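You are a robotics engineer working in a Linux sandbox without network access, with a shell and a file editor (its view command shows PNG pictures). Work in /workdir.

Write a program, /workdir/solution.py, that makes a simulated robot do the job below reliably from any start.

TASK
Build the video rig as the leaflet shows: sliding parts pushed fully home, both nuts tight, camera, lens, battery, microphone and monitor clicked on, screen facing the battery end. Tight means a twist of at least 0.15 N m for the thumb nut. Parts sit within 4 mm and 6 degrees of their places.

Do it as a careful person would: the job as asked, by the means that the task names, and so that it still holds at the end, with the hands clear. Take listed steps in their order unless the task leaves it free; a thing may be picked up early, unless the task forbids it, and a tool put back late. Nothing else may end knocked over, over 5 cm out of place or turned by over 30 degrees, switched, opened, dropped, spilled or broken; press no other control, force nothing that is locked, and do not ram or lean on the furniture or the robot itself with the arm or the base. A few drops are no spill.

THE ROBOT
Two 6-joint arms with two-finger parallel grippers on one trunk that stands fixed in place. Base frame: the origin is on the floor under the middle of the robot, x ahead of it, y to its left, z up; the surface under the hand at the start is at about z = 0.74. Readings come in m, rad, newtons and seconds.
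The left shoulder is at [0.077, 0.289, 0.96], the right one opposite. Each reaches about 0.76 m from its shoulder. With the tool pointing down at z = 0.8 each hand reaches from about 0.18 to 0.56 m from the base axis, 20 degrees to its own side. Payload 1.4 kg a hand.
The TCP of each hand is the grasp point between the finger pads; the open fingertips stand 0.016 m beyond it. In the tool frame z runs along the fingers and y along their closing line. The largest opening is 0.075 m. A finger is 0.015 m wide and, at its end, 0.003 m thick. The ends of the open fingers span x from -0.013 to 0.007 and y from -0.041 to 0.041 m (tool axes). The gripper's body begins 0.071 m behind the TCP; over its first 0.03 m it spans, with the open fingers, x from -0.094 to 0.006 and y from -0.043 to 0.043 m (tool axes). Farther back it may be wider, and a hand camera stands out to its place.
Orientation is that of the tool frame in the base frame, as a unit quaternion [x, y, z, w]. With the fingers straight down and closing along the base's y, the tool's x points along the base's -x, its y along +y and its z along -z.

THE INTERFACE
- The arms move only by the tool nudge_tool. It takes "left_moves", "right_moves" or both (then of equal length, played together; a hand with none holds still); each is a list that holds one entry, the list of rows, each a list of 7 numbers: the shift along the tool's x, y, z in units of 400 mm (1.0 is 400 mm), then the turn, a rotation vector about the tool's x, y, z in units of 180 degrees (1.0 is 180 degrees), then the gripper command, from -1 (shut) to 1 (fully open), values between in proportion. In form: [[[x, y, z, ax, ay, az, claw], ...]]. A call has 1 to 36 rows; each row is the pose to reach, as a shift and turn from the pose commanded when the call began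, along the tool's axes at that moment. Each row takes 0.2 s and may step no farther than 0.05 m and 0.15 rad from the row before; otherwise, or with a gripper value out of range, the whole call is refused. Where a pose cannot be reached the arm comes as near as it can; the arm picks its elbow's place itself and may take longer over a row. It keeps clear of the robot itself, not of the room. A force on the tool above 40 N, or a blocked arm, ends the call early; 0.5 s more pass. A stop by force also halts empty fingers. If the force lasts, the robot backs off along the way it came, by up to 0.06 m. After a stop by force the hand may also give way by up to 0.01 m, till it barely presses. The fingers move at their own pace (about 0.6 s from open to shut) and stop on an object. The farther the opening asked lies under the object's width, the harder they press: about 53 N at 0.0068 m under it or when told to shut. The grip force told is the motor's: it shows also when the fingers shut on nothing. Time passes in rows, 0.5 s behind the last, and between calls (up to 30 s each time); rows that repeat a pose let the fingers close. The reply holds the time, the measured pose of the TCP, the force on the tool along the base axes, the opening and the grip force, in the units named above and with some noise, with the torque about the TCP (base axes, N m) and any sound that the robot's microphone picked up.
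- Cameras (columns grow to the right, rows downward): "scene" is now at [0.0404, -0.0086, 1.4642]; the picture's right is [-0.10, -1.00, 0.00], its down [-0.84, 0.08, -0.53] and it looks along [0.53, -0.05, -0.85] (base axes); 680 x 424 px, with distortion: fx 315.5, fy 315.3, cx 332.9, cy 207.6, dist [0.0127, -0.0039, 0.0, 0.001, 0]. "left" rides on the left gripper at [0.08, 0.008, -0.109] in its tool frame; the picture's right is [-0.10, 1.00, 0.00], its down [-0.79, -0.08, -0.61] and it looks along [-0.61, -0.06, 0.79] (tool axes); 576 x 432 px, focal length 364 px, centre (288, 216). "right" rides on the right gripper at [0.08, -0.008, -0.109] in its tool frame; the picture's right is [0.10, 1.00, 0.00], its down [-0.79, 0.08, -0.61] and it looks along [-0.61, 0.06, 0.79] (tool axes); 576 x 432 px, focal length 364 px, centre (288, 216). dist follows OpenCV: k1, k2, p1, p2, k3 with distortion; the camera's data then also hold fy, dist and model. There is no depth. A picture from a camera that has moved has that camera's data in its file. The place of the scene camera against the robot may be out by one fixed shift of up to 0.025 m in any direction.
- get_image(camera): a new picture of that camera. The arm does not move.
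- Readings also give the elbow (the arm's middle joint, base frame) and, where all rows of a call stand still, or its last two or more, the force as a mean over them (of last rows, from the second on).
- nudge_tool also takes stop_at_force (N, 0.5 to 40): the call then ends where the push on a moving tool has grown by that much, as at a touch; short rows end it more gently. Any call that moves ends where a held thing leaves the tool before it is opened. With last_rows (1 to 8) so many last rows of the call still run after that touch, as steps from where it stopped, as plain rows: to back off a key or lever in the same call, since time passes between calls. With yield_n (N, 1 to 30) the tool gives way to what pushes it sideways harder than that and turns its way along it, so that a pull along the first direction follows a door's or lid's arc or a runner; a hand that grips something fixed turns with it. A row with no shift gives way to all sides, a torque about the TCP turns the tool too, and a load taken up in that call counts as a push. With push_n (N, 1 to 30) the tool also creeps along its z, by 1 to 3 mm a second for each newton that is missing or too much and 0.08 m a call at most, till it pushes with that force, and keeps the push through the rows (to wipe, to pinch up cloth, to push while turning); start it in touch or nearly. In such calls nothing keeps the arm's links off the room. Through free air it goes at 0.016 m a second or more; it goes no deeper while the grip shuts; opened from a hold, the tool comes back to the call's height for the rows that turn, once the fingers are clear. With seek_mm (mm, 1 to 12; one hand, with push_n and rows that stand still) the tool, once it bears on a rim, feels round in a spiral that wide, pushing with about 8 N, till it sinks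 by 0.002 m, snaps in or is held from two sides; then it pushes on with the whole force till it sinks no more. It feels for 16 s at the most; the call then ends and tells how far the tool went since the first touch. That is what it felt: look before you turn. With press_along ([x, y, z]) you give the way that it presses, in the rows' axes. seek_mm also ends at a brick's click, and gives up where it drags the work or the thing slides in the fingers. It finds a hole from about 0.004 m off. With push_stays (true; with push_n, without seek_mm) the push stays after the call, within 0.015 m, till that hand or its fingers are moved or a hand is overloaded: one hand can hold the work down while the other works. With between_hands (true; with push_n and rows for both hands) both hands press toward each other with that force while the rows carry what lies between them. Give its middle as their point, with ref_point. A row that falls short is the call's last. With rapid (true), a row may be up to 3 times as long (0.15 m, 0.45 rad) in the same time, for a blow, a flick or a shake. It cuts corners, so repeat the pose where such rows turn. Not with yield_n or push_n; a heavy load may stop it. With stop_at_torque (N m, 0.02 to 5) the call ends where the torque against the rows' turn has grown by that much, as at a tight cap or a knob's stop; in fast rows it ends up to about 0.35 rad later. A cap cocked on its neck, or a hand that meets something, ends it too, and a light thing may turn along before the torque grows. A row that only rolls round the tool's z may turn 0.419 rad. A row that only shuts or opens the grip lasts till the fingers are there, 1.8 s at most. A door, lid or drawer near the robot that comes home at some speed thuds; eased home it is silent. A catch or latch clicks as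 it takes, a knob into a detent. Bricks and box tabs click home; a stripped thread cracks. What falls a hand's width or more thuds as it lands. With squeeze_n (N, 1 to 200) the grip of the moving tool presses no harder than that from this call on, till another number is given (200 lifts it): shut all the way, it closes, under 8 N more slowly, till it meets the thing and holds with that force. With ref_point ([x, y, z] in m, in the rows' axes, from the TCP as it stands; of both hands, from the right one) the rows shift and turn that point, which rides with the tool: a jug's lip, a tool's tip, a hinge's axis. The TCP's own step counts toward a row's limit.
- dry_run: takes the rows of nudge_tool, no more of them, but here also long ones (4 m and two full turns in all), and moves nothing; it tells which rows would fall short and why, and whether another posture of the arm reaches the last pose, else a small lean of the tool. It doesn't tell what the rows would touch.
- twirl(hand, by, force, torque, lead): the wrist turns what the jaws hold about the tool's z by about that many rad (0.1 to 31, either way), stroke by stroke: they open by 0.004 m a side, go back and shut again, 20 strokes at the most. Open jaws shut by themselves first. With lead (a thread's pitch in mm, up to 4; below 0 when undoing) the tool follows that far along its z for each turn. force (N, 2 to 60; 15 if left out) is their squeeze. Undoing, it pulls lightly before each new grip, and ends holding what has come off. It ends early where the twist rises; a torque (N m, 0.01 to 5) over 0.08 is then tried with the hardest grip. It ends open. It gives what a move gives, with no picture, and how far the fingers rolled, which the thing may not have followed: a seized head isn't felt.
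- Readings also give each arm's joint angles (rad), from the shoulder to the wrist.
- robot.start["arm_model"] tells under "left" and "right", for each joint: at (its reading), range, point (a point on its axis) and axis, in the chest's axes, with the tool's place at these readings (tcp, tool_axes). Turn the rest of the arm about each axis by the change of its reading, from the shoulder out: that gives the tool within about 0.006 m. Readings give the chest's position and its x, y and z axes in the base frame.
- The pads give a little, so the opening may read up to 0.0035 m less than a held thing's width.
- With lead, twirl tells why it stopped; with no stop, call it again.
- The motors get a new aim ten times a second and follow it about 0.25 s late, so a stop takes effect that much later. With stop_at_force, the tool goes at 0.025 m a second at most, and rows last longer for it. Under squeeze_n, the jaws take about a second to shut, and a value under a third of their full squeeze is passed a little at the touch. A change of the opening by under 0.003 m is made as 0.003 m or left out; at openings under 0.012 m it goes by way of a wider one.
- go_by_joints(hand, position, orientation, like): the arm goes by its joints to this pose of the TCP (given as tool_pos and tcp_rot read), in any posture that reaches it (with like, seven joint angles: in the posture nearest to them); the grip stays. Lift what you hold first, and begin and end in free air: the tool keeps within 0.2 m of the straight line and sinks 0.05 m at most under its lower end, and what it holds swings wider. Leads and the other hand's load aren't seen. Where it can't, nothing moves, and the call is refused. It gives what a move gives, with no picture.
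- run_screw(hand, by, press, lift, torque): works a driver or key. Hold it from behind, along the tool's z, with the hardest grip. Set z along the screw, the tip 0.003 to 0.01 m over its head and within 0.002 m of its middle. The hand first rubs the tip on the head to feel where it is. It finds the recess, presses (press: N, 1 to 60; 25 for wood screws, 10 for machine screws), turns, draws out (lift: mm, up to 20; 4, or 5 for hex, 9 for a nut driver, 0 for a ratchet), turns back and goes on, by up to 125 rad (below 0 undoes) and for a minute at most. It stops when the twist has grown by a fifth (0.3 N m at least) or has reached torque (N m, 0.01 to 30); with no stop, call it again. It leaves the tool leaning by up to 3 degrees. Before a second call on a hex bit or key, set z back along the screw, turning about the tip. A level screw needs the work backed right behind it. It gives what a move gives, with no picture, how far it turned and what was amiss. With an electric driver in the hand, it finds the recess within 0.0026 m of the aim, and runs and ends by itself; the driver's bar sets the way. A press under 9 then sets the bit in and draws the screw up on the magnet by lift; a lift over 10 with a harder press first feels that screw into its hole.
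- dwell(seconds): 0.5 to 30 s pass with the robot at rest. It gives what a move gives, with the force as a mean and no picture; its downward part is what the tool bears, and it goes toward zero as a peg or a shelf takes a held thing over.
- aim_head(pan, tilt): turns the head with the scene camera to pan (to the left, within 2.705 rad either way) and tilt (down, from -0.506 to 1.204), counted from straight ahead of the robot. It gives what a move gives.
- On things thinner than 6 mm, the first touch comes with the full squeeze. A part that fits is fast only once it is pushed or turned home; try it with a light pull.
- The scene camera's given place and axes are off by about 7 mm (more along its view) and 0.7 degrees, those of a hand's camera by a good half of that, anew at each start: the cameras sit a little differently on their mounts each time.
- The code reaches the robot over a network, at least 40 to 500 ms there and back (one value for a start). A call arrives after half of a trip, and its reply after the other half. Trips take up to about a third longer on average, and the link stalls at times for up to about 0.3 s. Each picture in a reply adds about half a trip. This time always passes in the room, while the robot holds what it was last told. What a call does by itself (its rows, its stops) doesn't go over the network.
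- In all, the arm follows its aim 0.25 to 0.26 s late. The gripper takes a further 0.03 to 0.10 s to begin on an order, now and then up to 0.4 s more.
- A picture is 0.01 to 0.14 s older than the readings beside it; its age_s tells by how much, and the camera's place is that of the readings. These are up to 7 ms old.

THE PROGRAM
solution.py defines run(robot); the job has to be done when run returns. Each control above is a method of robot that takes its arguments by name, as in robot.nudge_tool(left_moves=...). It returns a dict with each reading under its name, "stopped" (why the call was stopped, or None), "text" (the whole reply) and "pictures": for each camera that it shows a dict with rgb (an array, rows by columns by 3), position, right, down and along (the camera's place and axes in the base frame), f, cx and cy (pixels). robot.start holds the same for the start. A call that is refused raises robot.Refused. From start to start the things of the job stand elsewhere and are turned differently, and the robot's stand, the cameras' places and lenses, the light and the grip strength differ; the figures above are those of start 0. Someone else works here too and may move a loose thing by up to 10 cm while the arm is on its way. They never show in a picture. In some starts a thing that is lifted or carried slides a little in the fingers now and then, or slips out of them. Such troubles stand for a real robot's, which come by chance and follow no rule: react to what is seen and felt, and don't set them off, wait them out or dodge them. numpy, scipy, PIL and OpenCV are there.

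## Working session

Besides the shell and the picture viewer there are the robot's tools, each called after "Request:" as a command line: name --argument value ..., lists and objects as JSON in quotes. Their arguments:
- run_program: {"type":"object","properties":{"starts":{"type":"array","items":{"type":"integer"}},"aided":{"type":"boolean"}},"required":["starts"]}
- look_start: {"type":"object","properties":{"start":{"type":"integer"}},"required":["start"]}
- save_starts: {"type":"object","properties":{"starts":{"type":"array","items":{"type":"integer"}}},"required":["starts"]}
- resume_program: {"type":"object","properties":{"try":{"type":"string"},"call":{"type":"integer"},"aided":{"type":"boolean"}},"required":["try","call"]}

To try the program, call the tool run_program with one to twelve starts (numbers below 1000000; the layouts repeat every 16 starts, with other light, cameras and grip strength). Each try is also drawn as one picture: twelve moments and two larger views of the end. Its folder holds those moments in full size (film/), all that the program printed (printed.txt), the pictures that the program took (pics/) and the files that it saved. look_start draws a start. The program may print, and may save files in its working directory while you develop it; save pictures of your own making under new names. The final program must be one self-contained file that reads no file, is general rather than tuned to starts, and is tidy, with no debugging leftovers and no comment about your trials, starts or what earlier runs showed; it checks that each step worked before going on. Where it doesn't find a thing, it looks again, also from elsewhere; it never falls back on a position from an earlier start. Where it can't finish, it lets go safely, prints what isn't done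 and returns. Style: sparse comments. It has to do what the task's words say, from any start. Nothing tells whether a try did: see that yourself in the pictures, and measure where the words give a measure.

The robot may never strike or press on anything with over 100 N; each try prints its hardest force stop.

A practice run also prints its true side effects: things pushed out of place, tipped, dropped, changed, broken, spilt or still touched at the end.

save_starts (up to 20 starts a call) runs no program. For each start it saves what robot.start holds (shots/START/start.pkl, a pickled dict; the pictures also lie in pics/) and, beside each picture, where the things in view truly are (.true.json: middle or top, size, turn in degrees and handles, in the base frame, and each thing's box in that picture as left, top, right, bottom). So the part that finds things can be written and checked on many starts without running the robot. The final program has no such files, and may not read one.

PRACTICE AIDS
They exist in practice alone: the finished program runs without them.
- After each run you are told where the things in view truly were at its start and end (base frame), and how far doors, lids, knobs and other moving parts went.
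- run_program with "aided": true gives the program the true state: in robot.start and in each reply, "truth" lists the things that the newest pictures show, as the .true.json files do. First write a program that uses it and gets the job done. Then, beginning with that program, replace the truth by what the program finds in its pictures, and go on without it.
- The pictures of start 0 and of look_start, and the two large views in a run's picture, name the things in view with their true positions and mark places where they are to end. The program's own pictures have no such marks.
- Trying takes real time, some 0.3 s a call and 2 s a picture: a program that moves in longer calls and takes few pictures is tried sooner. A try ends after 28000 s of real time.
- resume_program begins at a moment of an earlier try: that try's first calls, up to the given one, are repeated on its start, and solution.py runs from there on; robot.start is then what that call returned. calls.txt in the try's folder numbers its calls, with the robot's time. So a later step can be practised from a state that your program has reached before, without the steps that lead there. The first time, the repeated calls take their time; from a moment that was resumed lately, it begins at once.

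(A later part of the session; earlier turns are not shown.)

```bash
cd /workdir/dev; cat world.py detect.py
```

```text
from arm import *
from detect import *

PLAIN = ('base', 'full rod rest', 'full filter rest', 'plate', 'focus', 'battery', 'mic')
KINDS = PLAIN + ('camera', 'full lens rest', 'matte', 'monitor', 'nut', 'nut')
# Turns about a part's middle that leave it looking much the same.
TWINS = {'camera': [rz(PI)], 'battery': [rx(PI), rx(QUARTER), rx(-QUARTER)], 'matte': [rz(PI)], 'lens': [rz(PI)]}


def yaw_of(M):
    return np.arctan2(M[1, 0] - M[0, 1], M[0, 0] + M[1, 1])


def turned(model, M, R):
    return M @ pose(R, model.centre - R @ model.centre)


def doubt(view, model, M, slide, spin, shift=0.0025, turn=0.012):
    """Covariance of a pose in a view: the camera's own, and the thing's sliding and spinning on the table."""
    A, up = adjoint(inv(M)), M[:3, :3].T @ view.up
    spinning = np.r_[np.cross(model.centre, up), up]
    cov = A @ spread(shift, turn) @ A.T + spin ** 2 * np.outer(spinning, spinning)
    cov[:3, :3] += slide ** 2 * (np.eye(3) - np.outer(up, up))
    return cov


class Match(Fit):
    """A fit, with how much of the thing shows and how well edges and colours agree."""

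    def __init__(self, view, model, M, cov, others=(), wide=True):
        super().__init__(view, model, M, cov, others, wide)
        self.view = view
        self.shown, self.colours, surroundings = agreement(view, model, self.M, others)
        self.quality = self.score * self.colours * (0.5 + 0.5 * surroundings)

    @property
    def place(self):
        return self.view.pose @ self.M


class Spot:
    """Where a thing lies on the table, with its sightings there."""

    def __init__(self, model, M, stance):
        self.P = self.first = on_table(*apply(M, model.centre)[:2], yaw_of(M @ inv(stance)))
        self.stance, self.sightings = stance, []

    @property
    def M(self):
        return self.P @ self.stance

    def add(self, match):
        view, A = match.view, adjoint(inv(match.M))
        K = np.linalg.inv(np.eye(6) + match.info @ A @ spread(0.0015, 0.008) @ A.T)
        self.sightings.append((view.arm, view.read, view.arm.mount @ match.M, K @ match.info, K @ match.pull))


def adjust(arms, spots, rounds=2, tolerance=3.0):
    """Fits the arms' joint errors and the spots to all sightings."""
    spots = [s for s in spots if s.sightings]
    firmness = np.r_[np.tile(1 / ERROR_SPREAD ** 2, 2), np.tile([400, 400, 50], len(spots))]
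    for _ in range(rounds):
        H, g = np.diag(firmness), np.zeros(len(firmness))
        for arm, k in zip(arms, (slice(0, 12), slice(12, 24))):
            g[k] = H[k, k] @ (USUAL_ERRORS - arm.errors) - arm.tip_firmness @ arm.errors
            H[k, k] += arm.tip_firmness
        for i, spot in enumerate(spots):
            B = adjoint(inv(spot.stance))[:, [0, 1, 5]]
            g[26 + 3 * i] = firmness[26] * yaw_of(inv(spot.P) @ spot.first)
            for arm, read, seen, W, pull in spot.sightings:
                M = arm.at(read + arm.error_at(read)) @ seen
                J = arm.sensitivity(read, M[:3, 3])
                A, off = np.hstack([-(M[:3, :3].T @ J.reshape(2, 3, 12)).reshape(6, 12), B]), twist_between(M, spot.M)
                k = np.r_[12 * arms.index(arm) + np.arange(12), 24 + 3 * i + np.arange(3)]
                weight = 1 / (1 + off @ W @ off / tolerance ** 2)
                H[np.ix_(k, k)] += weight * A.T @ W @ A
                g[k] += weight * A.T @ (pull - W @ off)
        step = np.linalg.solve(H, g)
        for arm, change in zip(arms, step[:24].reshape(2, 12)):
            arm.errors = arm.errors + change
        for spot, (x, y, yaw) in zip(spots, step[24:].reshape(-1, 3)):
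            spot.P = spot.P @ pose(rz(yaw), (x, y, 0))


class Thing:
    """A part or a rest. It rides on a carrier: a spot, a hand or the base."""

    def __init__(self, name):
        self.name, self.model, self.carrier, self.offset = name, MODELS[name], None, np.eye(4)
        self.failed, self.visited = [], []
        self.astray = self.elusive = self.trusted = self.stuck = self.fast = False

    def ride(self, carrier, offset=np.eye(4)):
        self.carrier, self.offset, self.astray = carrier, offset, False

    @property
    def known(self):
        return self.carrier.known if isinstance(self.carrier, Thing) else self.carrier is not None

    @property
    def M(self):
        return self.carrier.M @ self.offset

    @property
    def centre(self):
        return apply(self.M, self.model.centre)

    @property
    def lying(self):
        return isinstance(self.carrier, Spot)

    @property
    def loose(self):
        return self.lying and self.name != 'base'

    @property
    def portable(self):
        cradled = self.name in ('rod', 'filter') and self.centre[2] > TABLE + 0.015
        return self.loose and self.name not in CRADLED and not cradled and not self.stuck


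@functools.lru_cache(400)
def candidates(view, name, fallen=False):
    model, found = MODELS[name], []
    for _, k, P in rough_poses(view, name, range(len(STANCES[name] if fallen else USUAL[name]))):
        M = inv(view.pose) @ P @ STANCES[name][k]
        found.append(Match(view, model, M, doubt(view, model, M, 0.003, 0.14, 0.006, 0.035)))
        found[-1].stance = STANCES[name][k]
    return [m for m in found if m.shown > 0.4 and m.quality > 0.2]


class World:
    """What is known of the things and of the arms' errors."""

    def __init__(self, robot):
        self.robot, self.arms, self.done = robot, [Arm(robot, side) for side in SIDE], {}
        self.things, self.spots, self.table, self.leaflet = [], [], np.zeros((1, 3)), on_table(0.55, 0.05, 0)

    def all(self, name):
        return [t for t in self.things if t.name == name]

    @property
    def base(self):
        return self.all('base')[0]

    def bodies(self, *without, view=None):
        frame = inv(view.pose) if view else np.eye(4)
        bodies = [(t.model, frame @ t.M) for t in self.things if t not in without and t.known]
        return bodies + [(STAND, frame)] * bool(view)

    def lay(self, thing, M, stance=None):
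        if stance is None:
            stance = max(STANCES[thing.name], key=lambda S: M[2, :3] @ S[2, :3] - abs(M[2, 3] - TABLE - S[2, 3]))
        self.spots.append(Spot(thing.model, M, stance))
        thing.ride(self.spots[-1])

    def match(self, view, thing, slide=0.002, spin=0.03, M=None):
        M = inv(view.pose) @ (thing.M if M is None else M)
        return Match(view, thing.model, M, doubt(view, thing.model, M, slide, spin), self.bodies(thing, view=view))

    def matches(self, views, thing, M=None):
        centre = apply(thing.M if M is None else M, thing.model.centre)
        found = []
        for view in views:
            c = apply(inv(view.pose), centre)
            if 0.03 < c[2] < 0.7 and view.inside(view.project(c), -0.5 * thing.model.radius * view.f / c[2]):
                found.append(self.match(view, thing, 0.003, 0.05, M))
        return [m for m in found if m.shown > 0.25]

    def gone(self, thing, views):
        """Whether these views show that a thing is no longer in its place."""
        looks = [agreement(v, thing.model, inv(v.pose) @ thing.M, self.bodies(thing, view=v))[:2] + (v,) for v in views
                 if 0.08 < apply(inv(v.pose), thing.centre)[2] < 0.55]
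        looks = [(colours, view) for shown, colours, view in looks if shown > 0.55]
        if not looks or max(colours for colours, _ in looks) > 0.6:
            return False
        matches = [self.match(view, thing, 0.006, 0.08) for _, view in looks]
        return all(m.quality < 0.22 and m.shown > 0.4 for m in matches)

    def best_twin(self, thing, matches, lead=0.0):
        """The turn of a thing that its looks speak for, if not the one assumed."""
        def vote(m, R):
            edges = colours = 0
            if thing.name in ('matte', 'battery'):
                edges = self.match(m.view, thing, 0.005, 0.08, turned(thing.model, m.place, R)).quality - m.quality
            if thing.name != 'matte':
                others = self.bodies(thing, view=m.view)
                colours = preference(m.view, thing.model, m.M, turned(thing.model, m.M, R), others)
            return edges / 5 + colours

        votes = [(sum(vote(m, R) for m in matches), R) for R in TWINS.get(thing.name, [])]
        most, R = max(votes, key=lambda v: v[0], default=(0, None))
        return R if most > lead else None

    def slots(self, thing):
        """The free places for a thing on its rest."""
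        return [M for rest in self.all(thing.name + ' rest') if rest.known for _, place in CRADLED[rest.name]
                for M in (rest.M @ pose(rz(yaw)) @ shift(*np.array(place) / 1000) for yaw in (0, PI))
                if body_distance(skin_balls(thing.model, M), self.bodies(thing, rest)) > 0.005]

    def find(self, thing, views, last=None):
        """Looks for a thing anywhere in these views, and lays it where it is found. It may have a last known spot."""
        model, bodies, guesses, best, most = thing.model, self.bodies(thing), [], None, 0.08
        for m in sorted((m for v in views for m in candidates(v, thing.name, bool(last))), key=lambda m: -m.quality):
            spot = Spot(model, m.place, m.stance)
            core = np.array([(*apply(spot.M, model.centre), 0.008), (*spot.P[:3, 3], 0.002)])
            free = body_distance(skin_balls(model, spot.M), bodies) > -0.004 and body_distance(core, bodies) > 0
            free = free and not (last and self.margin(spot.P[:2, 3]) < -0.015)
            near = [gap(spot.P, g.P) for g in guesses if g.stance is spot.stance]
            if free and len(guesses) < 6 and not any(d < 0.02 and (a < 0.3 or thing.name == 'nut') for d, a in near):
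                guesses.append(spot)
        if last:
            guesses += [last] + [Spot(model, M, STANCES[thing.name][-1]) for M in self.slots(thing)]
        for spot in guesses:
            matches = self.matches(views, thing, spot.M)
            support = sum(m.shown * (m.quality - 0.28) for m in matches)
            if support > most:
                best, most = (spot, matches), support
        if not best:
            return False
        spot, matches = best
        R = self.best_twin(thing, matches)
        self.lay(thing, spot.M if R is None else turned(model, spot.M, R))
        for m in matches if R is None else self.matches(views, thing):
            if m.quality > 0.3:
                thing.carrier.add(m)
        adjust(self.arms, self.spots)
        return True

    def calibrate(self, views):
        """A first fit of the arms' errors, on the things that are hard to mistake."""
        spots = []
        for name in PLAIN:
            found = [max(c, key=lambda m: m.quality) for c in (candidates(v, name) for v in views) if c]
            if found:
                best = max(found, key=lambda m: m.quality)
                spots.append(Spot(MODELS[name], best.place, best.stance))
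                for m in found:
                    d, a = gap(m.place, best.place)
                    if m.quality > 0.35 and d < 0.12 and a < 0.5:
                        spots[-1].add(m)
        for tolerance in (20, 8, 3):
            adjust(self.arms, spots, 3, tolerance)
        self.spots += spots
        return spots

    def map_table(self, views):
        """The outline of as much of the table as has been seen, and the foot of the leaflet."""
        x, y = np.meshgrid(np.arange(0.1, 1.0, 0.01), np.arange(-0.8, 0.8, 0.01))
        points, votes = np.stack([x, y, 0 * x + TABLE], -1), 0
        for view in views:
            P = apply(inv(view.pose), points)
            seen = np.where(P[..., 2] > 0.05, view.class_at(view.project(P)), len(CLASSES) - 1)
            votes = votes + np.eye(len(CLASSES))[seen] / np.sum(P * P, -1, keepdims=True)
        green, light = (votes[..., CLASSES.index(k)] / (votes[..., :-1].sum(-1) + 1) for k in ('table', 'light'))
        mask = cv2.morphologyEx((green > 0.23).astype(np.uint8), cv2.MORPH_OPEN, np.ones((4, 4), np.uint8))
        _, labels, stats, _ = cv2.connectedComponentsWithStats(mask)
        if len(stats) > 1:
            self.table = ConvexHull(points[labels == 1 + stats[1:, cv2.CC_STAT_AREA].argmax(), :2]).equations
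        u, v = np.meshgrid(np.arange(-30, 31), np.arange(-30, 31))
        most = 0.8
        for yaw in np.radians(np.arange(-20, 21, 2)):
            behind, aside = u * np.cos(yaw) + v * np.sin(yaw), np.abs(v * np.cos(yaw) - u * np.sin(yaw))
            inside = (behind > 0) & (behind < 8) & (aside < 22)
            around = (np.abs(behind) < 4) & (aside < 26) & ~inside
            score = (cv2.filter2D(light - green, -1, inside / inside.sum())
                     + cv2.filter2D(green, -1, around / around.sum()))
            if score.max() > most:
                most, self.leaflet = score.max(), on_table(x.flat[score.argmax()], y.flat[score.argmax()], yaw)

    def margin(self, points, edges=True):
        """How far points of the table are from the leaflet and from the table's edges."""
        p = (points - self.leaflet[:2, 3]) @ self.leaflet[:2, :2]
        return np.minimum(-(points @ self.table[:, :2].T + self.table[:, 2]).max(-1) if edges else 1,
                          np.maximum(-p[..., 0], np.abs(p[..., 1]) - 0.23))

    def take_stock(self, views):
        """Finds the things that are still unknown, and parts the rests from what lies on them."""
        for thing in [t for t in self.things if not t.carrier]:
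            if self.find(thing, views) and thing.name.startswith('full '):
                rest = Thing(thing.name[5:])
                self.lay(rest, thing.M)
                self.things[self.things.index(thing)] = rest
                for name, place in CRADLED[rest.name]:
                    self.things.append(Thing(name))
                    self.lay(self.things[-1], thing.M @ shift(*np.array(place) / 1000), STANCES[name][-1])
        return all(t.carrier for t in self.things)
import itertools
from space import *


def stance(name, R=np.eye(3)):
    """The pose of a part that lies turned by R, with its middle over the origin and the table at z = 0."""
    model = MODELS[name]
    return pose(R, -np.r_[(R @ model.centre)[:2], (model.skin @ R[2]).min()])


def on_table(x, y, yaw):
    return pose(rz(yaw), (x, y, TABLE))


QUARTER = PI / 2
# The ways in which each thing can lie: the usual ones, and those after a fall.
USUAL = {name: [np.eye(3)] for name in SHAPES}
USUAL.update(camera=[np.eye(3), rx(QUARTER), rx(-QUARTER)], battery=[np.eye(3), ry(QUARTER)],
             mic=[np.eye(3), rx(1.6), rx(-1.6)], monitor=[np.eye(3), ry(-1.69)], filter=[ry(QUARTER)])
FALLEN = {'focus': [ry(1.3), ry(-1.3)], 'matte': [ry(QUARTER), ry(-QUARTER)], 'lens': [ry(-QUARTER)],
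          'camera': [ry(QUARTER), ry(-QUARTER)], 'battery': [ry(-QUARTER), rx(QUARTER), rx(-QUARTER), rx(PI)],
          'monitor': [rx(QUARTER), rx(-QUARTER), ry(1.69)], 'nut': [rx(PI), ry(QUARTER)], 'mic': [ry(-0.506)]}
STANCES = {name: [stance(name, R) for R in USUAL[name] + FALLEN.get(name, [])] for name in SHAPES}
for (name, place), *_ in CRADLED.values():
    STANCES[name].append(shift(-MODELS[name].centre[0], 0, place[2] / 1000))
ANCHOR = {'focus': 'red', 'nut': 'red', 'battery': 'orange', 'plate': 'light', 'mic': 'yellow', 'rod': 'light',
          'monitor': 'dark', 'filter': 'blue', 'full filter rest': 'blue', 'full rod rest': 'wood',
          'rod rest': 'wood', 'lens rest': 'wood', 'filter rest': 'wood'}
CELLS, SHIFTS, YAWS = 28, 9, 24


def billboard(n, cell):
    u = (np.arange(n) - (n - 1) / 2) * cell
    return np.stack([*np.meshgrid(u, u), np.ones((n, n))], -1)


def facing(direction):
    right = unit(np.cross(direction, Z) + 1e-9 * Y)
    return np.column_stack([right, np.cross(unit(direction), right), unit(direction)])


def rim(mask):
    return (cv2.dilate(mask.astype(np.uint8), np.ones((5, 5), np.uint8)[1:-1, 1:-1]) > 0) & ~mask


@functools.cache
def templates(name, k, elevation):
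    """For each yaw, the paints of a patch of pixels and the weights with which they speak for the part."""
    model, S, distance = MODELS[name], STANCES[name][k], 0.45
    R = facing(np.array([np.cos(elevation), 0, -np.sin(elevation)]))
    eye = inv(pose(R, apply(S, model.centre) - distance * R[:, 2]))
    rays = billboard(CELLS, 2.3 * model.radius / CELLS / distance).reshape(-1, 3)
    paints, weights = [], []
    for yaw in np.arange(YAWS) * 2 * PI / YAWS:
        _, body, _, _, paint = cast_rays(rays, [(model, eye @ pose(rz(yaw)) @ S)])
        mask = body >= 0
        ring = rim(mask.reshape(CELLS, CELLS)).ravel()
        paints.append(paint)
        weights.append(0.6 * mask / mask.sum() + 0.4 * ring / ring.sum())
    return np.array(paints, np.uint8), np.array(weights, np.float32)[..., None]


def on_level(view, rays, z):
    """Where rays, given in the base frame, meet this height."""
    eye = view.pose[:3, 3]
    return eye + rays * ((z - eye[2]) / np.minimum(rays[..., 2:], -1e-3))


def seeds(view, name):
    """Places where the picture has much of the thing's colour."""
    small = view.classes[1::3, 1::3]
    table = np.argwhere(cv2.erode((small == 0).astype(np.uint8), np.ones((3, 3), np.uint8)))[:, ::-1]
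    if len(table) < 50:
        return []
    hull = cv2.fillConvexPoly(np.zeros(small.shape, np.uint8), cv2.convexHull(table.astype(np.int32)), 1)
    mask = (small == CLASSES.index(ANCHOR.get(name, 'dark'))) & (cv2.dilate(hull, np.ones((7, 7), np.uint8)) > 0)
    if name == 'monitor':
        mask |= small == CLASSES.index('screen')
    sigma = 0.4 * MODELS[name].radius * view.f / 3 / (1.15 * (view.pose[2, 3] - TABLE))
    density = cv2.GaussianBlur(mask.astype(np.float32), (0, 0), sigma)
    v, u = np.nonzero((density >= cv2.dilate(density, np.ones((5, 5), np.uint8))) & (density > 0.05))
    order = np.argsort(-density[v, u])
    places = on_level(view, view.rays(np.column_stack([u, v])[order] * 3.0 + 1) @ view.pose[:3, :3].T, TABLE + 0.02)
    return [p for p in places if 0.1 < p[0] < 0.82 and abs(p[1]) < 0.8 and
            np.linalg.norm(p - view.pose[:3, 3]) < 0.68][:8]


def rough_poses(view, name, stances):
    """The best template matches of a thing in a view: score, stance and place on the table."""
    model, found = MODELS[name], []
    for seed, k in itertools.product(seeds(view, name), stances):
        level, eye = TABLE + apply(STANCES[name][k], model.centre)[2], view.pose[:3, 3]
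        d = on_level(view, seed - eye, level) - eye
        R = facing(d)
        rays = billboard(CELLS + 2 * SHIFTS, 2.3 * model.radius / CELLS / np.linalg.norm(d)) @ R.T
        patch = view.class_at(view.project(rays @ view.pose[:3, :3]))
        onehot = np.eye(len(CLASSES), dtype=np.float32)[patch]
        windows = np.lib.stride_tricks.sliding_window_view(onehot, (CELLS, CELLS, len(CLASSES)))
        paints, weights = templates(name, k, round(np.arcsin(-R[2, 2]) * 5) / 5)
        score = windows.reshape((2 * SHIFTS + 1) ** 2, -1) @ (AGREES[paints] * weights).reshape(YAWS, -1).T
        best = score.max(0) - 1e-4 * np.arange(YAWS)
        for j in np.flatnonzero((best >= np.roll(best, 1)) & (best > np.roll(best, -1)) & (best > 0.68)):
            row, col = np.array(divmod(score[:, j].argmax(), 2 * SHIFTS + 1)) + CELLS // 2
            p = on_level(view, rays[row - 1:row + 1, col - 1:col + 1].mean((0, 1)), level)
            found.append((best[j], k, on_table(p[0], p[1], np.arctan2(d[1], d[0]) + j * 2 * PI / YAWS)))
    found.sort(key=lambda f: -f[0])
    ranks = [min(i / 2, sum(g[1] == f[1] for g in found[:i])) for i, f in enumerate(found)]
    return [f for f, rank in zip(found, ranks) if rank < (4 if name == 'nut' else 2) and f[0] > found[0][0] - 0.15]


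def patch_of(view, model, M, n=44):
    c = apply(M, model.centre)
    R = facing(c[[2, 0, 1]])[[1, 2, 0]]
    rays = billboard(n, 2.5 * model.radius / n / max(np.linalg.norm(c), 1.3 * model.radius)).reshape(-1, 3) @ R.T
    rays[:, 2] = np.maximum(rays[:, 2], 1e-3)
    return view.project(rays)


def agreement(view, model, M, others=()):
    """How much of a part shows at pose M, how well its colours agree, and how much of its rim is as expected."""
    uv = patch_of(view, model, M)
    _, body, _, _, paint, _ = view.cast(uv, [(model, M), *others])
    whole = np.isfinite(cast_rays(view.rays(uv), [(model, M)])[0])
    seen = view.class_at(uv)
    good, shown = AGREES[paint, seen], seen < len(CLASSES) - 1
    inside, ring = shown & (body == 0), shown & rim(whole.reshape(44, 44)).ravel()
    return inside.sum() / max(whole.sum(), 1), good[inside].sum() / max(inside.sum(), 1), \
        good[ring].sum() / max(ring.sum(), 1)


def preference(view, model, A, B, others=()):
    """How much better the colours agree with pose B than with A, where the two differ in paint."""
    uv = patch_of(view, model, A, 70)
    uv = uv[view.inside(uv)]
    if not len(uv):
        return 0.0
    a, b = (view.cast(uv, [(model, M), *others]) for M in (A, B))
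    i = np.flatnonzero((a[1] == 0) & (b[1] == 0) & (a[4] != b[4]) & (view.block_depth(uv) > a[0]))
    if not len(i):
        return 0.0
    seen = np.log(view.sample(view.soft, uv[i]) + 8)
    off = [np.minimum(np.abs(seen - np.log(r[5][i] + 8)).mean(1), 0.8) for r in (a, b)]
    return np.sum(off[0] - off[1]) / np.sum(a[1] == 0)
```

```bash
cd /workdir/dev; cat job.py; cat ground.py
```

```text
from build import *

PITCH, ROLL = 0.001, 0.14


def longest_stroke(arm, M, G):
    """The longest run of tool poses, a row apart, that turn a nut at M clockwise."""
    poses = np.array([M @ pose(rz(-ROLL * k)) @ G for k in range(65)])
    room = np.minimum(arm.solve(poses)[1], 0.3)
    for count in range(19, 5, -1):
        runs = np.lib.stride_tricks.sliding_window_view(room, count).min(1)
        if runs.max() > max(0.006 * count, 0.05):
            return poses[runs.argmax():][:count]
    return poses[:0]


class Builder(Fitter):
    """Takes the leaflet's steps."""

    def __init__(self, robot):
        super().__init__(robot)
        self.caught, self.unsure = False, set()

    def release(self, arm, thing, step, B, opening):
        depth = min(self.depth(thing, step, B), step.depth)
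        with contextlib.suppress(Trouble):
            self.push(arm, thing, step, B, depth - 0.008 * (not opening), 0)
        thing.ride(self.base, step.at(depth))
        self.let_go(arm, opening)
        arm.slide(self.away(arm, arm.tool, -arm.tool[:3, 2]), 0.01)

    @contextlib.contextmanager
    def braced(self, arm):
        """Holds the base down with the other hand's fingertips."""
        other, brace = self.other(arm), self.brace_for(arm, arm.q, self.base.M)
        if not brace:
            yield
            return
        arm.busy, other.opening = True, 0
        try:
            self.travel(other, self.base.M @ brace.G @ shift(z=-0.05), True)
            rig = self.see_rig(other.view(), self.rig())
            B = rig.place if rig else self.base.M
            other.slide(B @ brace.G @ shift(z=-0.045))
            other.settle(shift(z=0.005) @ B @ brace.G, 0.002)
            other.lean(B @ brace.G, -4 * Z, 0.016 * Z)
            other.lean(other.tool, -23 * Z, 0.016 * Z, 6)
            dbg('  brace', twist_between(B @ brace.G, other.tool) * 1000, other.force @ B[:3, :3])
            yield
        finally:
            with contextlib.suppress(Trouble):
                arm.lean(arm.goal, 0 * Z, 0 * Z)
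                if not other.parked:
                    other.lean(other.goal, 0 * Z, 0 * Z)
                    other.slide(self.away(other, other.tool, -other.tool[:3, 2]), 0.01)
                    self.park(other)
            arm.busy = False

    def click(self, arm, thing, step, B):
        """Pushes ever harder until the part clicks, and a little more."""
        with self.braced(arm) if step.way is X and not arm.clicked else contextlib.nullcontext():
            for force in range(7, step.force + 1, 3):
                self.push(arm, thing, step, B, step.depth, force, rows=2, wiggle=0.3)
                if arm.clicked:
                    break
            if arm.clicked and step.way is not X:
                self.push(arm, thing, step, B, step.depth, max(force + 4, 16), rows=2, wiggle=0.3)
        if arm.held and not arm.clicked:
            raise Trouble(f'the {step.name} does not click')
        thing.fast = True

    def press_home(self, arm, thing, step, B):
        for force in np.linspace(3, step.force, 4):
            if self.push(arm, thing, step, B, step.depth, force, rows=2) > step.depth + 0.009:
                raise Trouble(f'the hand slides off the {step.name}')

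    def screw(self, arm, thing, step, B, grasp):
        """Runs the nut down in strokes with a light grip, until it withstands a firm twist twice."""
        depth = self.depth(thing, step, self.base.M)
        stroke = longest_stroke(arm, B @ thing.offset, grasp.G)
        if not len(stroke):
            raise Trouble('the nut is out of reach')

        def stops(poses, squeeze, torque):
            here = np.argmin([gap(T, arm.goal)[1] for T in stroke])
            arm.grip(grasp.opening)
            arm.follow(stroke[here::-1], True)
            arm.correct(0.002)
            arm.grip(0, squeeze_n=squeeze)
            if abs(arm.width - grasp.width) > 0.005:
                raise Trouble('the grip on the nut failed')
            try:
                arm.follow([*poses, poses[-1]], squeeze_n=squeeze, stop_at_torque=torque)
            except Trouble as trouble:
                dbg('  stroke', squeeze, round(depth * 1000, 1), round(arm.width * 1000, 1), arm.reply[arm.side + '_moment'], str(trouble)[15:150])
                return 'torque' in str(trouble) or squeeze < 50
            dbg('  stroke', squeeze, round(depth * 1000, 1), round(arm.width * 1000, 1), arm.reply[arm.side + '_moment'], round(arm.twist, 2), len(poses))
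            return False

        def firm():
            return stops([M for pair in zip(stroke, stroke[1:9]) for M in line(*pair, 0.01, 0.05)], 200, 0.3)

        arm.settle(min(stroke, key=lambda T: gap(T, arm.goal)[1]))
        try:
            for _ in range(int(80 / ROLL / len(stroke))):
                if (stops(stroke[1:], 25, 0.18) or depth > step.depth + 0.0012) and firm() and firm():
                    thing.fast = True
                    break
                sink = PITCH * (len(stroke) - 2.5) * ROLL / (2 * PI)
                stroke, depth = shift(z=-sink * (depth < step.depth)) @ stroke, depth + sink
        finally:
            thing.ride(self.base, step.at(min(depth, step.depth)))
            self.let_go(arm, grasp.opening)
        arm.slide(self.away(arm, arm.tool, Z), 0.01)

    def onward(self, thing, step):
        """The arm, grasp and tool pose with which to get at a part that is on the rig."""
        options = []
        for arm, g in itertools.product(self.arms, ONWARD.get(step.name) or GRASPS[step.name]):
            if g.turn is None:
                continue
            G = g.turn @ g.G
            cost = g.cost + sum(1 + (g is h) for a, h in thing.failed if a is arm and gap(g.G, h.G)[1] < 0.8)
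            if step.name == 'nut':
                stroke = longest_stroke(arm, thing.M, G)
                G, cost = (inv(thing.M) @ stroke[0], cost + 40 / len(stroke)) if len(stroke) else (G, np.inf)
            first = shift(*-0.008 * step.way * (not g.width)) @ G
            T = np.array([arm.eased(thing.M @ first @ shift(z=-0.035)), thing.M @ first, self.base.M @ step.place @ G])
            qs, room = arm.solve(T)
            if room.min() > 0:
                free = min(self.clearance(arm, q, self.bodies(thing), g.width + 0.006) for q in qs)
                cost += strain(arm, T[1:]).max() + 0.1 * np.abs(qs[0] - arm.q).sum() + 100 * max(0.005 - free, 0)
                options += [(cost, arm, g, first)] * bool(free > 0.0005 and np.isfinite(cost))
        if not options:
            raise Trouble(f'the {step.name} is out of reach')
        return min(options, key=lambda option: option[0])[1:]

    def push_on(self, thing, step):
        """Brings a part that is on the rig the rest of its way."""
        arm, g, G = self.onward(thing, step)
        dbg('push on', step.name, arm.side, g.width, G[:3, 2], G[:3, 0])
        thing.failed.append((arm, g))
        arm.opening = g.opening
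        self.travel(arm, self.away(arm, thing.M @ G, -(thing.M @ G)[:3, 2]), True)
        B = self.see_fitted(arm, thing, step)
        if B is None:
            self.shortfall(thing, step)
            raise Trouble(f'the {step.name} does not show')
        if step.name == 'nut':
            self.screw(arm, thing, step, B, g)
            return arm
        arm.settle(B @ thing.offset @ G)
        arm.grip(0)
        arm.sound = None
        thing.ride(arm, inv(arm.tool) @ B @ thing.offset if g.width else inv(g.G))
        try:
            self.drive(arm, thing, step, B, step.depth)
            (self.click if step.clicks else self.press_home)(arm, thing, step, B)
        finally:
            self.release(arm, thing, step, B, g.opening)
        return arm

    def fit(self, arm):
        """Puts the held part on the rig, as far as this grasp allows."""
        thing, step, arm.sound = arm.held, self.step, None
        B, safe = self.bring(arm, step), -0.006 if step.name == 'nut' else min(0.5 * step.held, 0.03) - 0.002
        try:
            B = self.enter(arm, step, B)
            if step.name != 'nut' and self.drive(arm, thing, step, B, step.held) < safe:
                raise Trouble(f'the {step.name} jams')
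            if step.clicks:
                self.click(arm, thing, step, B)
            elif step.held == step.depth:
                self.push(arm, thing, step, B, step.depth, step.force)
        except Trouble:
            depth = max(self.depth(thing, step, B), 0)
            if not arm.clicked and self.push(arm, thing, step, B, -0.012, -2, rows=int(depth / 0.003) + 6) < safe:
                raise
            # What withstands that pull in its place is fast, though no click was heard.
            thing.fast = arm.clicked or step.clicks and depth > step.depth - 0.002
        self.release(arm, thing, step, B, arm.grasp.opening)

    def shortfall(self, thing, step, arm=None):
        """How far a part on the rig is from home, seen by this hand or else from a better place."""
        for attempt in range(3):
            if self.see_fitted(arm if arm and not attempt else self.overlook(thing, step), thing, step) is not None:
                return step.depth - self.depth(thing, step, self.base.M)
        if not self.see_rig(self.overlook(thing, step).view(), self.rig(step)):
            raise Missing(self.base)
        self.done.pop(step, None)
        self.lay(thing, thing.M)
        thing.fast = False
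        raise Missing(thing)

    def advance(self):
        """Does what comes next for the present step, and tells whether the step is done then."""
        step, things = self.step, self.all(self.step.name)
        thing = next((t for t in things if t.carrier is self.base and t not in self.done.values()), None)
        if thing:
            arm = self.push_on(thing, step)
        else:
            keep_out = outline(lanes(self.site, STEPS[STEPS.index(step):]))
            leg = min((self.plan(t, step, keep_out) for t in things if t.lying), key=lambda leg: leg.cost)
            arm, thing = leg.arm, leg.thing
            if not arm:
                thing.astray = True
                raise Trouble(f'there is no way to take the {thing.name}')
            self.carry_out(leg, self.fit)
            if leg.place is not None or step.held < step.depth:
                return False
        thing.fast, arm.sound = thing.fast and arm.sound != 'pop', None
        if self.shortfall(thing, step, arm) > 0.0025 and self.shortfall(thing, step) > 0.003:
            raise Trouble(f'the {step.name} is not home')
        if (step.clicks or step.name == 'nut') and not thing.fast:
            raise Trouble(f'the {step.name} is not fast')
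        thing.ride(self.base, step.place)
        self.done[step] = thing
        return True

    def review(self, **allowed):
        """Pushes the named sliding parts home again unless they are seen to be nearer to it than allowed."""
        for step, thing in [(s, self.done[s]) for s in STEPS if s.name in allowed]:
            def check():
                return allowed[step.name] and self.shortfall(thing, step) < allowed[step.name] or self.advance()

            self.step = step
            del self.done[step]
            self.unsure.add(step)
            with contextlib.suppress(Trouble, self.robot.Refused):
                self.persist(check, 2)
                self.unsure.remove(step)
            thing.ride(self.base, step.place)
            self.done[step] = thing

    def refasten(self):
        """After a pop: presses on the parts that had clicked, until one clicks again."""
        steps = [step for step in STEPS[::-1] if step.clicks and step in self.done]
        for arm in self.arms:
            arm.popped, arm.sound = False, None
        for step in steps:
            self.step = step
            with contextlib.suppress(Trouble, self.robot.Refused):
                self.persist(lambda: self.push_on(self.done[step], step), 0)
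            if any(arm.clicked for arm in self.arms):
                return
        self.unsure.update(steps)

    def persist(self, action, patience=12):
        """Repeats an action until it tells that it is done, and gets out of so many troubles on the way."""
        for thing in self.things:
            thing.trusted = thing.stuck = False
        for _ in range(50):
            try:
                for arm in self.arms:
                    if self.caught and not arm.parked:
                        self.set_free(arm)
                self.caught = False
                for thing in self.things:
                    if thing.astray:
                        self.search(thing)
                if action():
                    return
            except (Trouble, self.robot.Refused) as trouble:
                dbg('TROUBLE', trouble)
                patience, self.caught = patience - 1, True
                if patience < 0 or isinstance(trouble, Hopeless):
                    raise
        raise Trouble('it takes too many tries')

    def withdraw(self):
        """Lets go of whatever is held, low over the table, and takes the hands clear."""
        for arm in self.arms:
            for action in (self.set_free, self.lower, self.park):
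                with contextlib.suppress(Trouble, self.robot.Refused):
                    if not arm.parked:
                        action(arm)

    def lower(self, arm):
        if arm.held:
            low = np.vstack([skin_balls(arm.held.model, arm.held.M), arm.balls(arm.q)])
            with contextlib.suppress(Trouble):
                arm.slide(shift(z=-min(table_distance(low), body_distance(low, self.bodies(arm.held), 0.3))) @ arm.tool)
            self.lay(arm.held, arm.held.M)
            self.let_go(arm, arm.grasp.opening)
            arm.slide(self.away(arm, arm.tool, Z))

    def build(self):
        self.survey()
        dbg(self.mark('survey'))
        self.rate_sites()
        self.persist(self.make_room)
        dbg(self.mark('room'))
        for step in STEPS:
            self.step = step
            self.persist(self.advance)
            dbg(self.mark(step.name))
            if any(arm.popped for arm in self.arms):
                self.refasten()
            if step.name == 'focus':
                self.review(rod=0.0015, focus=0.0015)
            elif step.name == 'filter':
                self.review(rod=0.0015, matte=0.0015)
        self.review(rod=0, focus=0.0025, matte=0)
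        dbg(self.mark('end'))


def run(robot):
    builder = Builder(robot)
    try:
        builder.build()
    except Exception as trouble:
        print(f'Stopped: {trouble}.')
    builder.withdraw()
    undone = [step.name for step in STEPS if step not in builder.done or step in builder.unsure]
    print('Not done: ' + ', '.join(undone) if undone else 'The rig is built.')
from skills import *

SITES = np.array([[[on_table(x, y, yaw) for yaw in np.arange(36) * PI / 18] for y in np.arange(-0.24, 0.25, 0.02)]
                  for x in np.arange(0.24, 0.53, 0.02)])
LANE, FOOT = (cKDTree(outline(bodies)[:-1]) for bodies in (lanes(np.eye(4)), built(np.eye(4), [])))


def strokes(A, B):
    turn = np.arccos(np.clip(np.sum(A[..., :2, 0] * B[..., :2, 0], -1), -1, 1))
    return np.hypot(np.linalg.norm((A - B)[..., :2, 3], axis=-1) / 0.055, turn / 0.55)


def nearness(shape, sites, thing):
    """How near a thing comes to a shape of the rig at each of these sites, as seen from above."""
    points = thin(outline([(thing.model, thing.M)])[:-1], 70)
    return shape.query((points - sites[:, None, :2, 3]) @ sites[:, :2, :2], distance_upper_bound=0.1)[0].min(1)


class Preparer(Handler):
    """Gets the base to where the arms can build on it, with room around it."""

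    def passing_cost(self, sites):
        """What it costs to pass a part from hand to hand by way of the table, with the rig at each of these sites."""
        shared = (REMOTE.max(0) < 0.12) & (np.round(100 * GRID) % 2 == 0).all(1)
        rests = cKDTree(outline([(t.model, t.M) for t in self.things if t.name in CRADLED]))
        free = LANE.query((GRID[shared] - sites[:, None, :2, 3]) @ sites[:, :2, :2], distance_upper_bound=0.15)[0]
        free = np.minimum(free, np.minimum(rests.query(GRID[shared])[0] + 0.01, self.margin(GRID[shared])))
        return 2.5 + 150 * np.maximum(0.08 - (free - 0.5 * REMOTE.max(0)[shared]).max(1), 0)

    def fetching_cost(self, arm, name, grasps, passing):
        """What it roughly costs to get a part into these grasps. The filter can't go from hand to hand."""
        things = self.all(name)
        if name == 'filter' and things:
            T = np.array([[things[0].M @ pose(R) @ g.G for g in grasps + tab(range(-60, 61, 6))] for R in BOTH])
            costs = np.maximum(strain(arm, T), strain(arm, shift(z=LIFT) @ T)).min(0, initial=30)
            return np.minimum(costs[:len(grasps)], costs.min() + 3)
        above = [pose(R @ DOWN, t.centre + 0.02 * Z) for R in TWELVE for t in things]
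        own = all(t.centre[1] * SIDE[arm.side] > 0.05 for t in things) or np.isfinite(strain(arm, above)).any()
        return 0 if own else passing[:, None] + 10 * (name == 'rod')

    def reach_cost(self, sites):
        """What the room on the table and the arms' reach make the steps cost at each of these sites."""
        points = thin(LANE.data, 150) @ sites[:, :2, :2].transpose(0, 2, 1) + sites[:, None, :2, 3]
        foot = thin(FOOT.data, 60) @ sites[:, :2, :2].transpose(0, 2, 1) + sites[:, None, :2, 3]
        room = np.minimum(self.margin(foot).min(1), self.margin(points, False).min(1))
        room = np.minimum(room, points[..., 0].min(1) - 0.15)
        total, passing = np.where(room > 0.02, 30 * np.maximum(0.07 - room, 0), np.inf), self.passing_cost(sites)
        for step in STEPS:
            i, costs = np.flatnonzero(np.isfinite(total)), []
            grasps = [g for g in GRASPS[step.name] if g.turn is not None and g.turn[0, 0] > 0.99 and not g.skewed]
            for arm in self.arms:
                cost = fitting_cost(arm, sites[i], step, grasps, 0.04) + [g.cost for g in grasps]
                cost = (cost + self.fetching_cost(arm, step.name, grasps, passing[i])).min(1)
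                if step.name == 'lens':
                    cost += strain(self.other(arm), sites[i, None] @ np.array([g.G for g in BRACES[:24]])).min(1)
                    outward = sites[i, :2, 3] - 0.12 * sites[i, :2, 0] - (0.06, 0.3 * SIDE[arm.side])
                    cost += np.where(np.sum(outward * sites[i, :2, 0], 1) < -0.08, np.inf, 0)
                costs.append(cost)
            total[i] += np.min(costs, 0)
            if step.name == 'nut':
                poses = sites[i, None] @ np.array([step.at(-0.01) @ g.turn @ g.G for g in grasps])
                rolls = np.max([np.sum(arm.solve(poses)[1] > 0.14, 1) for arm in self.arms], 0)
                total[i] += np.where(rolls > 2, 0.4 * np.maximum(6 - rolls, 0), np.inf)
        return total

    def choose_site(self):
        """The best site, the base's way there, and the things that are in the way."""
        here, things = self.base.M, [t for t in self.things if t.loose]
        sites, costs = np.vstack([[here], self.sites]), np.r_[self.reach_cost(here[None]), self.site_costs]
        costs[1:] += 0.8 + 0.6 * strokes(here, self.sites)
        spare, blocks = np.r_[0, np.full(len(self.sites), 0.01)], {}
        for thing in things:
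            towers = thing.centre[2] > TABLE + 0.04 and not thing.portable
            room = nearness(LANE, sites, thing) - spare - 0.045 * towers
            blocks[thing] = (room < 0.02) & thing.portable
            if thing.portable:
                costs += 1.2 * blocks[thing]
            elif thing.name == 'lens rest':
                costs += 1.5 * (room < 0.005) + 20 * (nearness(FOOT, sites, thing) < spare)
            else:
                costs += 20 * (room < 0.008) + 40 * np.maximum(0.03 - room, 0)
        best = np.inf, None
        for k in np.argsort(costs):
            if costs[k] >= best[0]:
                break
            way = np.array(line(here, sites[k], 0.015, 0.12))
            met = [t for t in things if k and nearness(FOOT, way, t).min() < (0.016 if t.portable else 0.007)]
            cost = costs[k] + sum(1.2 if t.portable else 20 for t in met if not blocks[t][k])
            if cost < best[0]:
                hindering = [t for t in things if t.portable and (blocks[t][k] or t in met)]
                best = cost, sites[k], way[:len(way) * bool(k)], hindering
        if best[1] is None:
            raise Trouble('there is no place to build the rig')
        dbg('site', round(best[0], 1), round(costs[0], 1), *(np.r_[M[:2, 3] * 1000, np.degrees(yaw_of(M))].round() for M in (here, best[1])), [t.name for t in best[3]])
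        return best[1:]

    def drag(self, goal):
        """Grips the base by its tongue, takes some of its weight and draws it to the goal."""
        base = self.base

        def cost(arm, g):
            poses = np.array([shift(z=LIFT) @ base.M, base.M, goal, shift(z=LIFT) @ goal]) @ g.G
            blocked = any(self.in_the_way(arm, base, T, g) != [] for T in poses[1:3])
            return g.cost + 2 * strain(arm, poses).max() + 9 * blocked + base.failed.count((arm, g))

        arm, grasp = min(itertools.product(self.arms, TONGUE), key=lambda option: cost(*option))
        base.failed.append((arm, grasp))
        B, tips = self.take_hold(arm, base, grasp), 0.01 * Z
        motion = unit(np.r_[(goal - B)[:2, 3], 0, 0, 0, 0.1 * yaw_of(goal @ inv(B))])
        wrench, limits = motion * [11, 11, 0, 0, 0, 0.8] + [0, 0, 15, 0, 0, 0], np.array([24, 24, 15, 0, 0, 1.4])
        try:
            arm.lean(B @ inv(arm.seat), 15 * Z, tips)
            for M in line(B, goal, 0.007, 0.08) + [goal] * 8:
                T = M @ inv(arm.seat)
                arm.lean(T, wrench, tips)
                lag = np.r_[apply(T, tips) - apply(arm.tool, tips), rlog(T[:3, :3] @ arm.tool[:3, :3].T)]
                lag[:2] += FLEX * wrench[:2]
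                dbg('  drag', wrench[[0, 1, 5]], lag * 1000, round(arm.width * 1000, 1))
                wrench = np.clip(wrench + lag * [150, 150, 0, 0, 0, 3], -limits, limits)
                there = M is goal and np.hypot(*lag[:2]) < 0.004 and abs(lag[5]) < 0.03
                if there or lag[2] < -0.009 or abs(arm.width - grasp.width) > 0.004:
                    break
        finally:
            self.let_go(arm, grasp.opening)
            self.lay(base, arm.tool @ arm.seat)
        arm.slide(self.away(arm, arm.tool, Z), 0.01)
        base.failed.pop()
        self.inspect(arm, base)

    def make_room(self):
        """Does what comes next, and tells whether the building can begin."""
        self.site, way, things = self.choose_site()
        keep_out = outline(lanes(self.site) + [(self.base.model, M) for M in way])
        keep_out = np.vstack([keep_out + 0.015 * R[0, :2] for R in TWELVE[::2]])
        for thing in sorted(things or self.cut_off(), key=lambda t: -WEIGHT[t.name]):
            leg = self.put_aside(thing, keep_out, [self.base])
            if leg.arm:
                return self.carry_out(leg)
        if things:
            for thing in things:
                thing.stuck = True
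        elif len(way):
            count = int(strokes(self.base.M, self.site)) + 1
            self.drag(between(self.base.M, self.site, 1 / count))
            self.site_costs += (count == 1) * np.maximum(1.5 - strokes(self.sites, self.site), 0.3)
        else:
            return True

    def cut_off(self):
        """The parts that the hands could hardly fetch once the rig stands."""
        keep_out = outline(lanes(self.site))
        legs = [self.plan(t, self.step_for(t), keep_out) for t in self.things if t.portable and not t.visited]
        return [leg.thing for leg in legs if leg.cost > 9 or 3 <= leg.grasp.cost < 5 and not leg.grasp.skewed]

    def rate_sites(self):
        """Rates all sites, and counts it against one if those next to it are worse."""
        costs = self.reach_cost(SITES.reshape(-1, 4, 4)).reshape(SITES.shape[:3])
        possible = np.isfinite(costs)
        around = np.array([np.roll(costs, way, axis)[possible] for way in (1, -1) for axis in range(3)])
        self.site, self.step, self.sites = self.base.M, None, SITES[possible]
        self.site_costs = costs[possible] + 0.4 * np.clip(around - costs[possible], 0, 4).mean(0)
```

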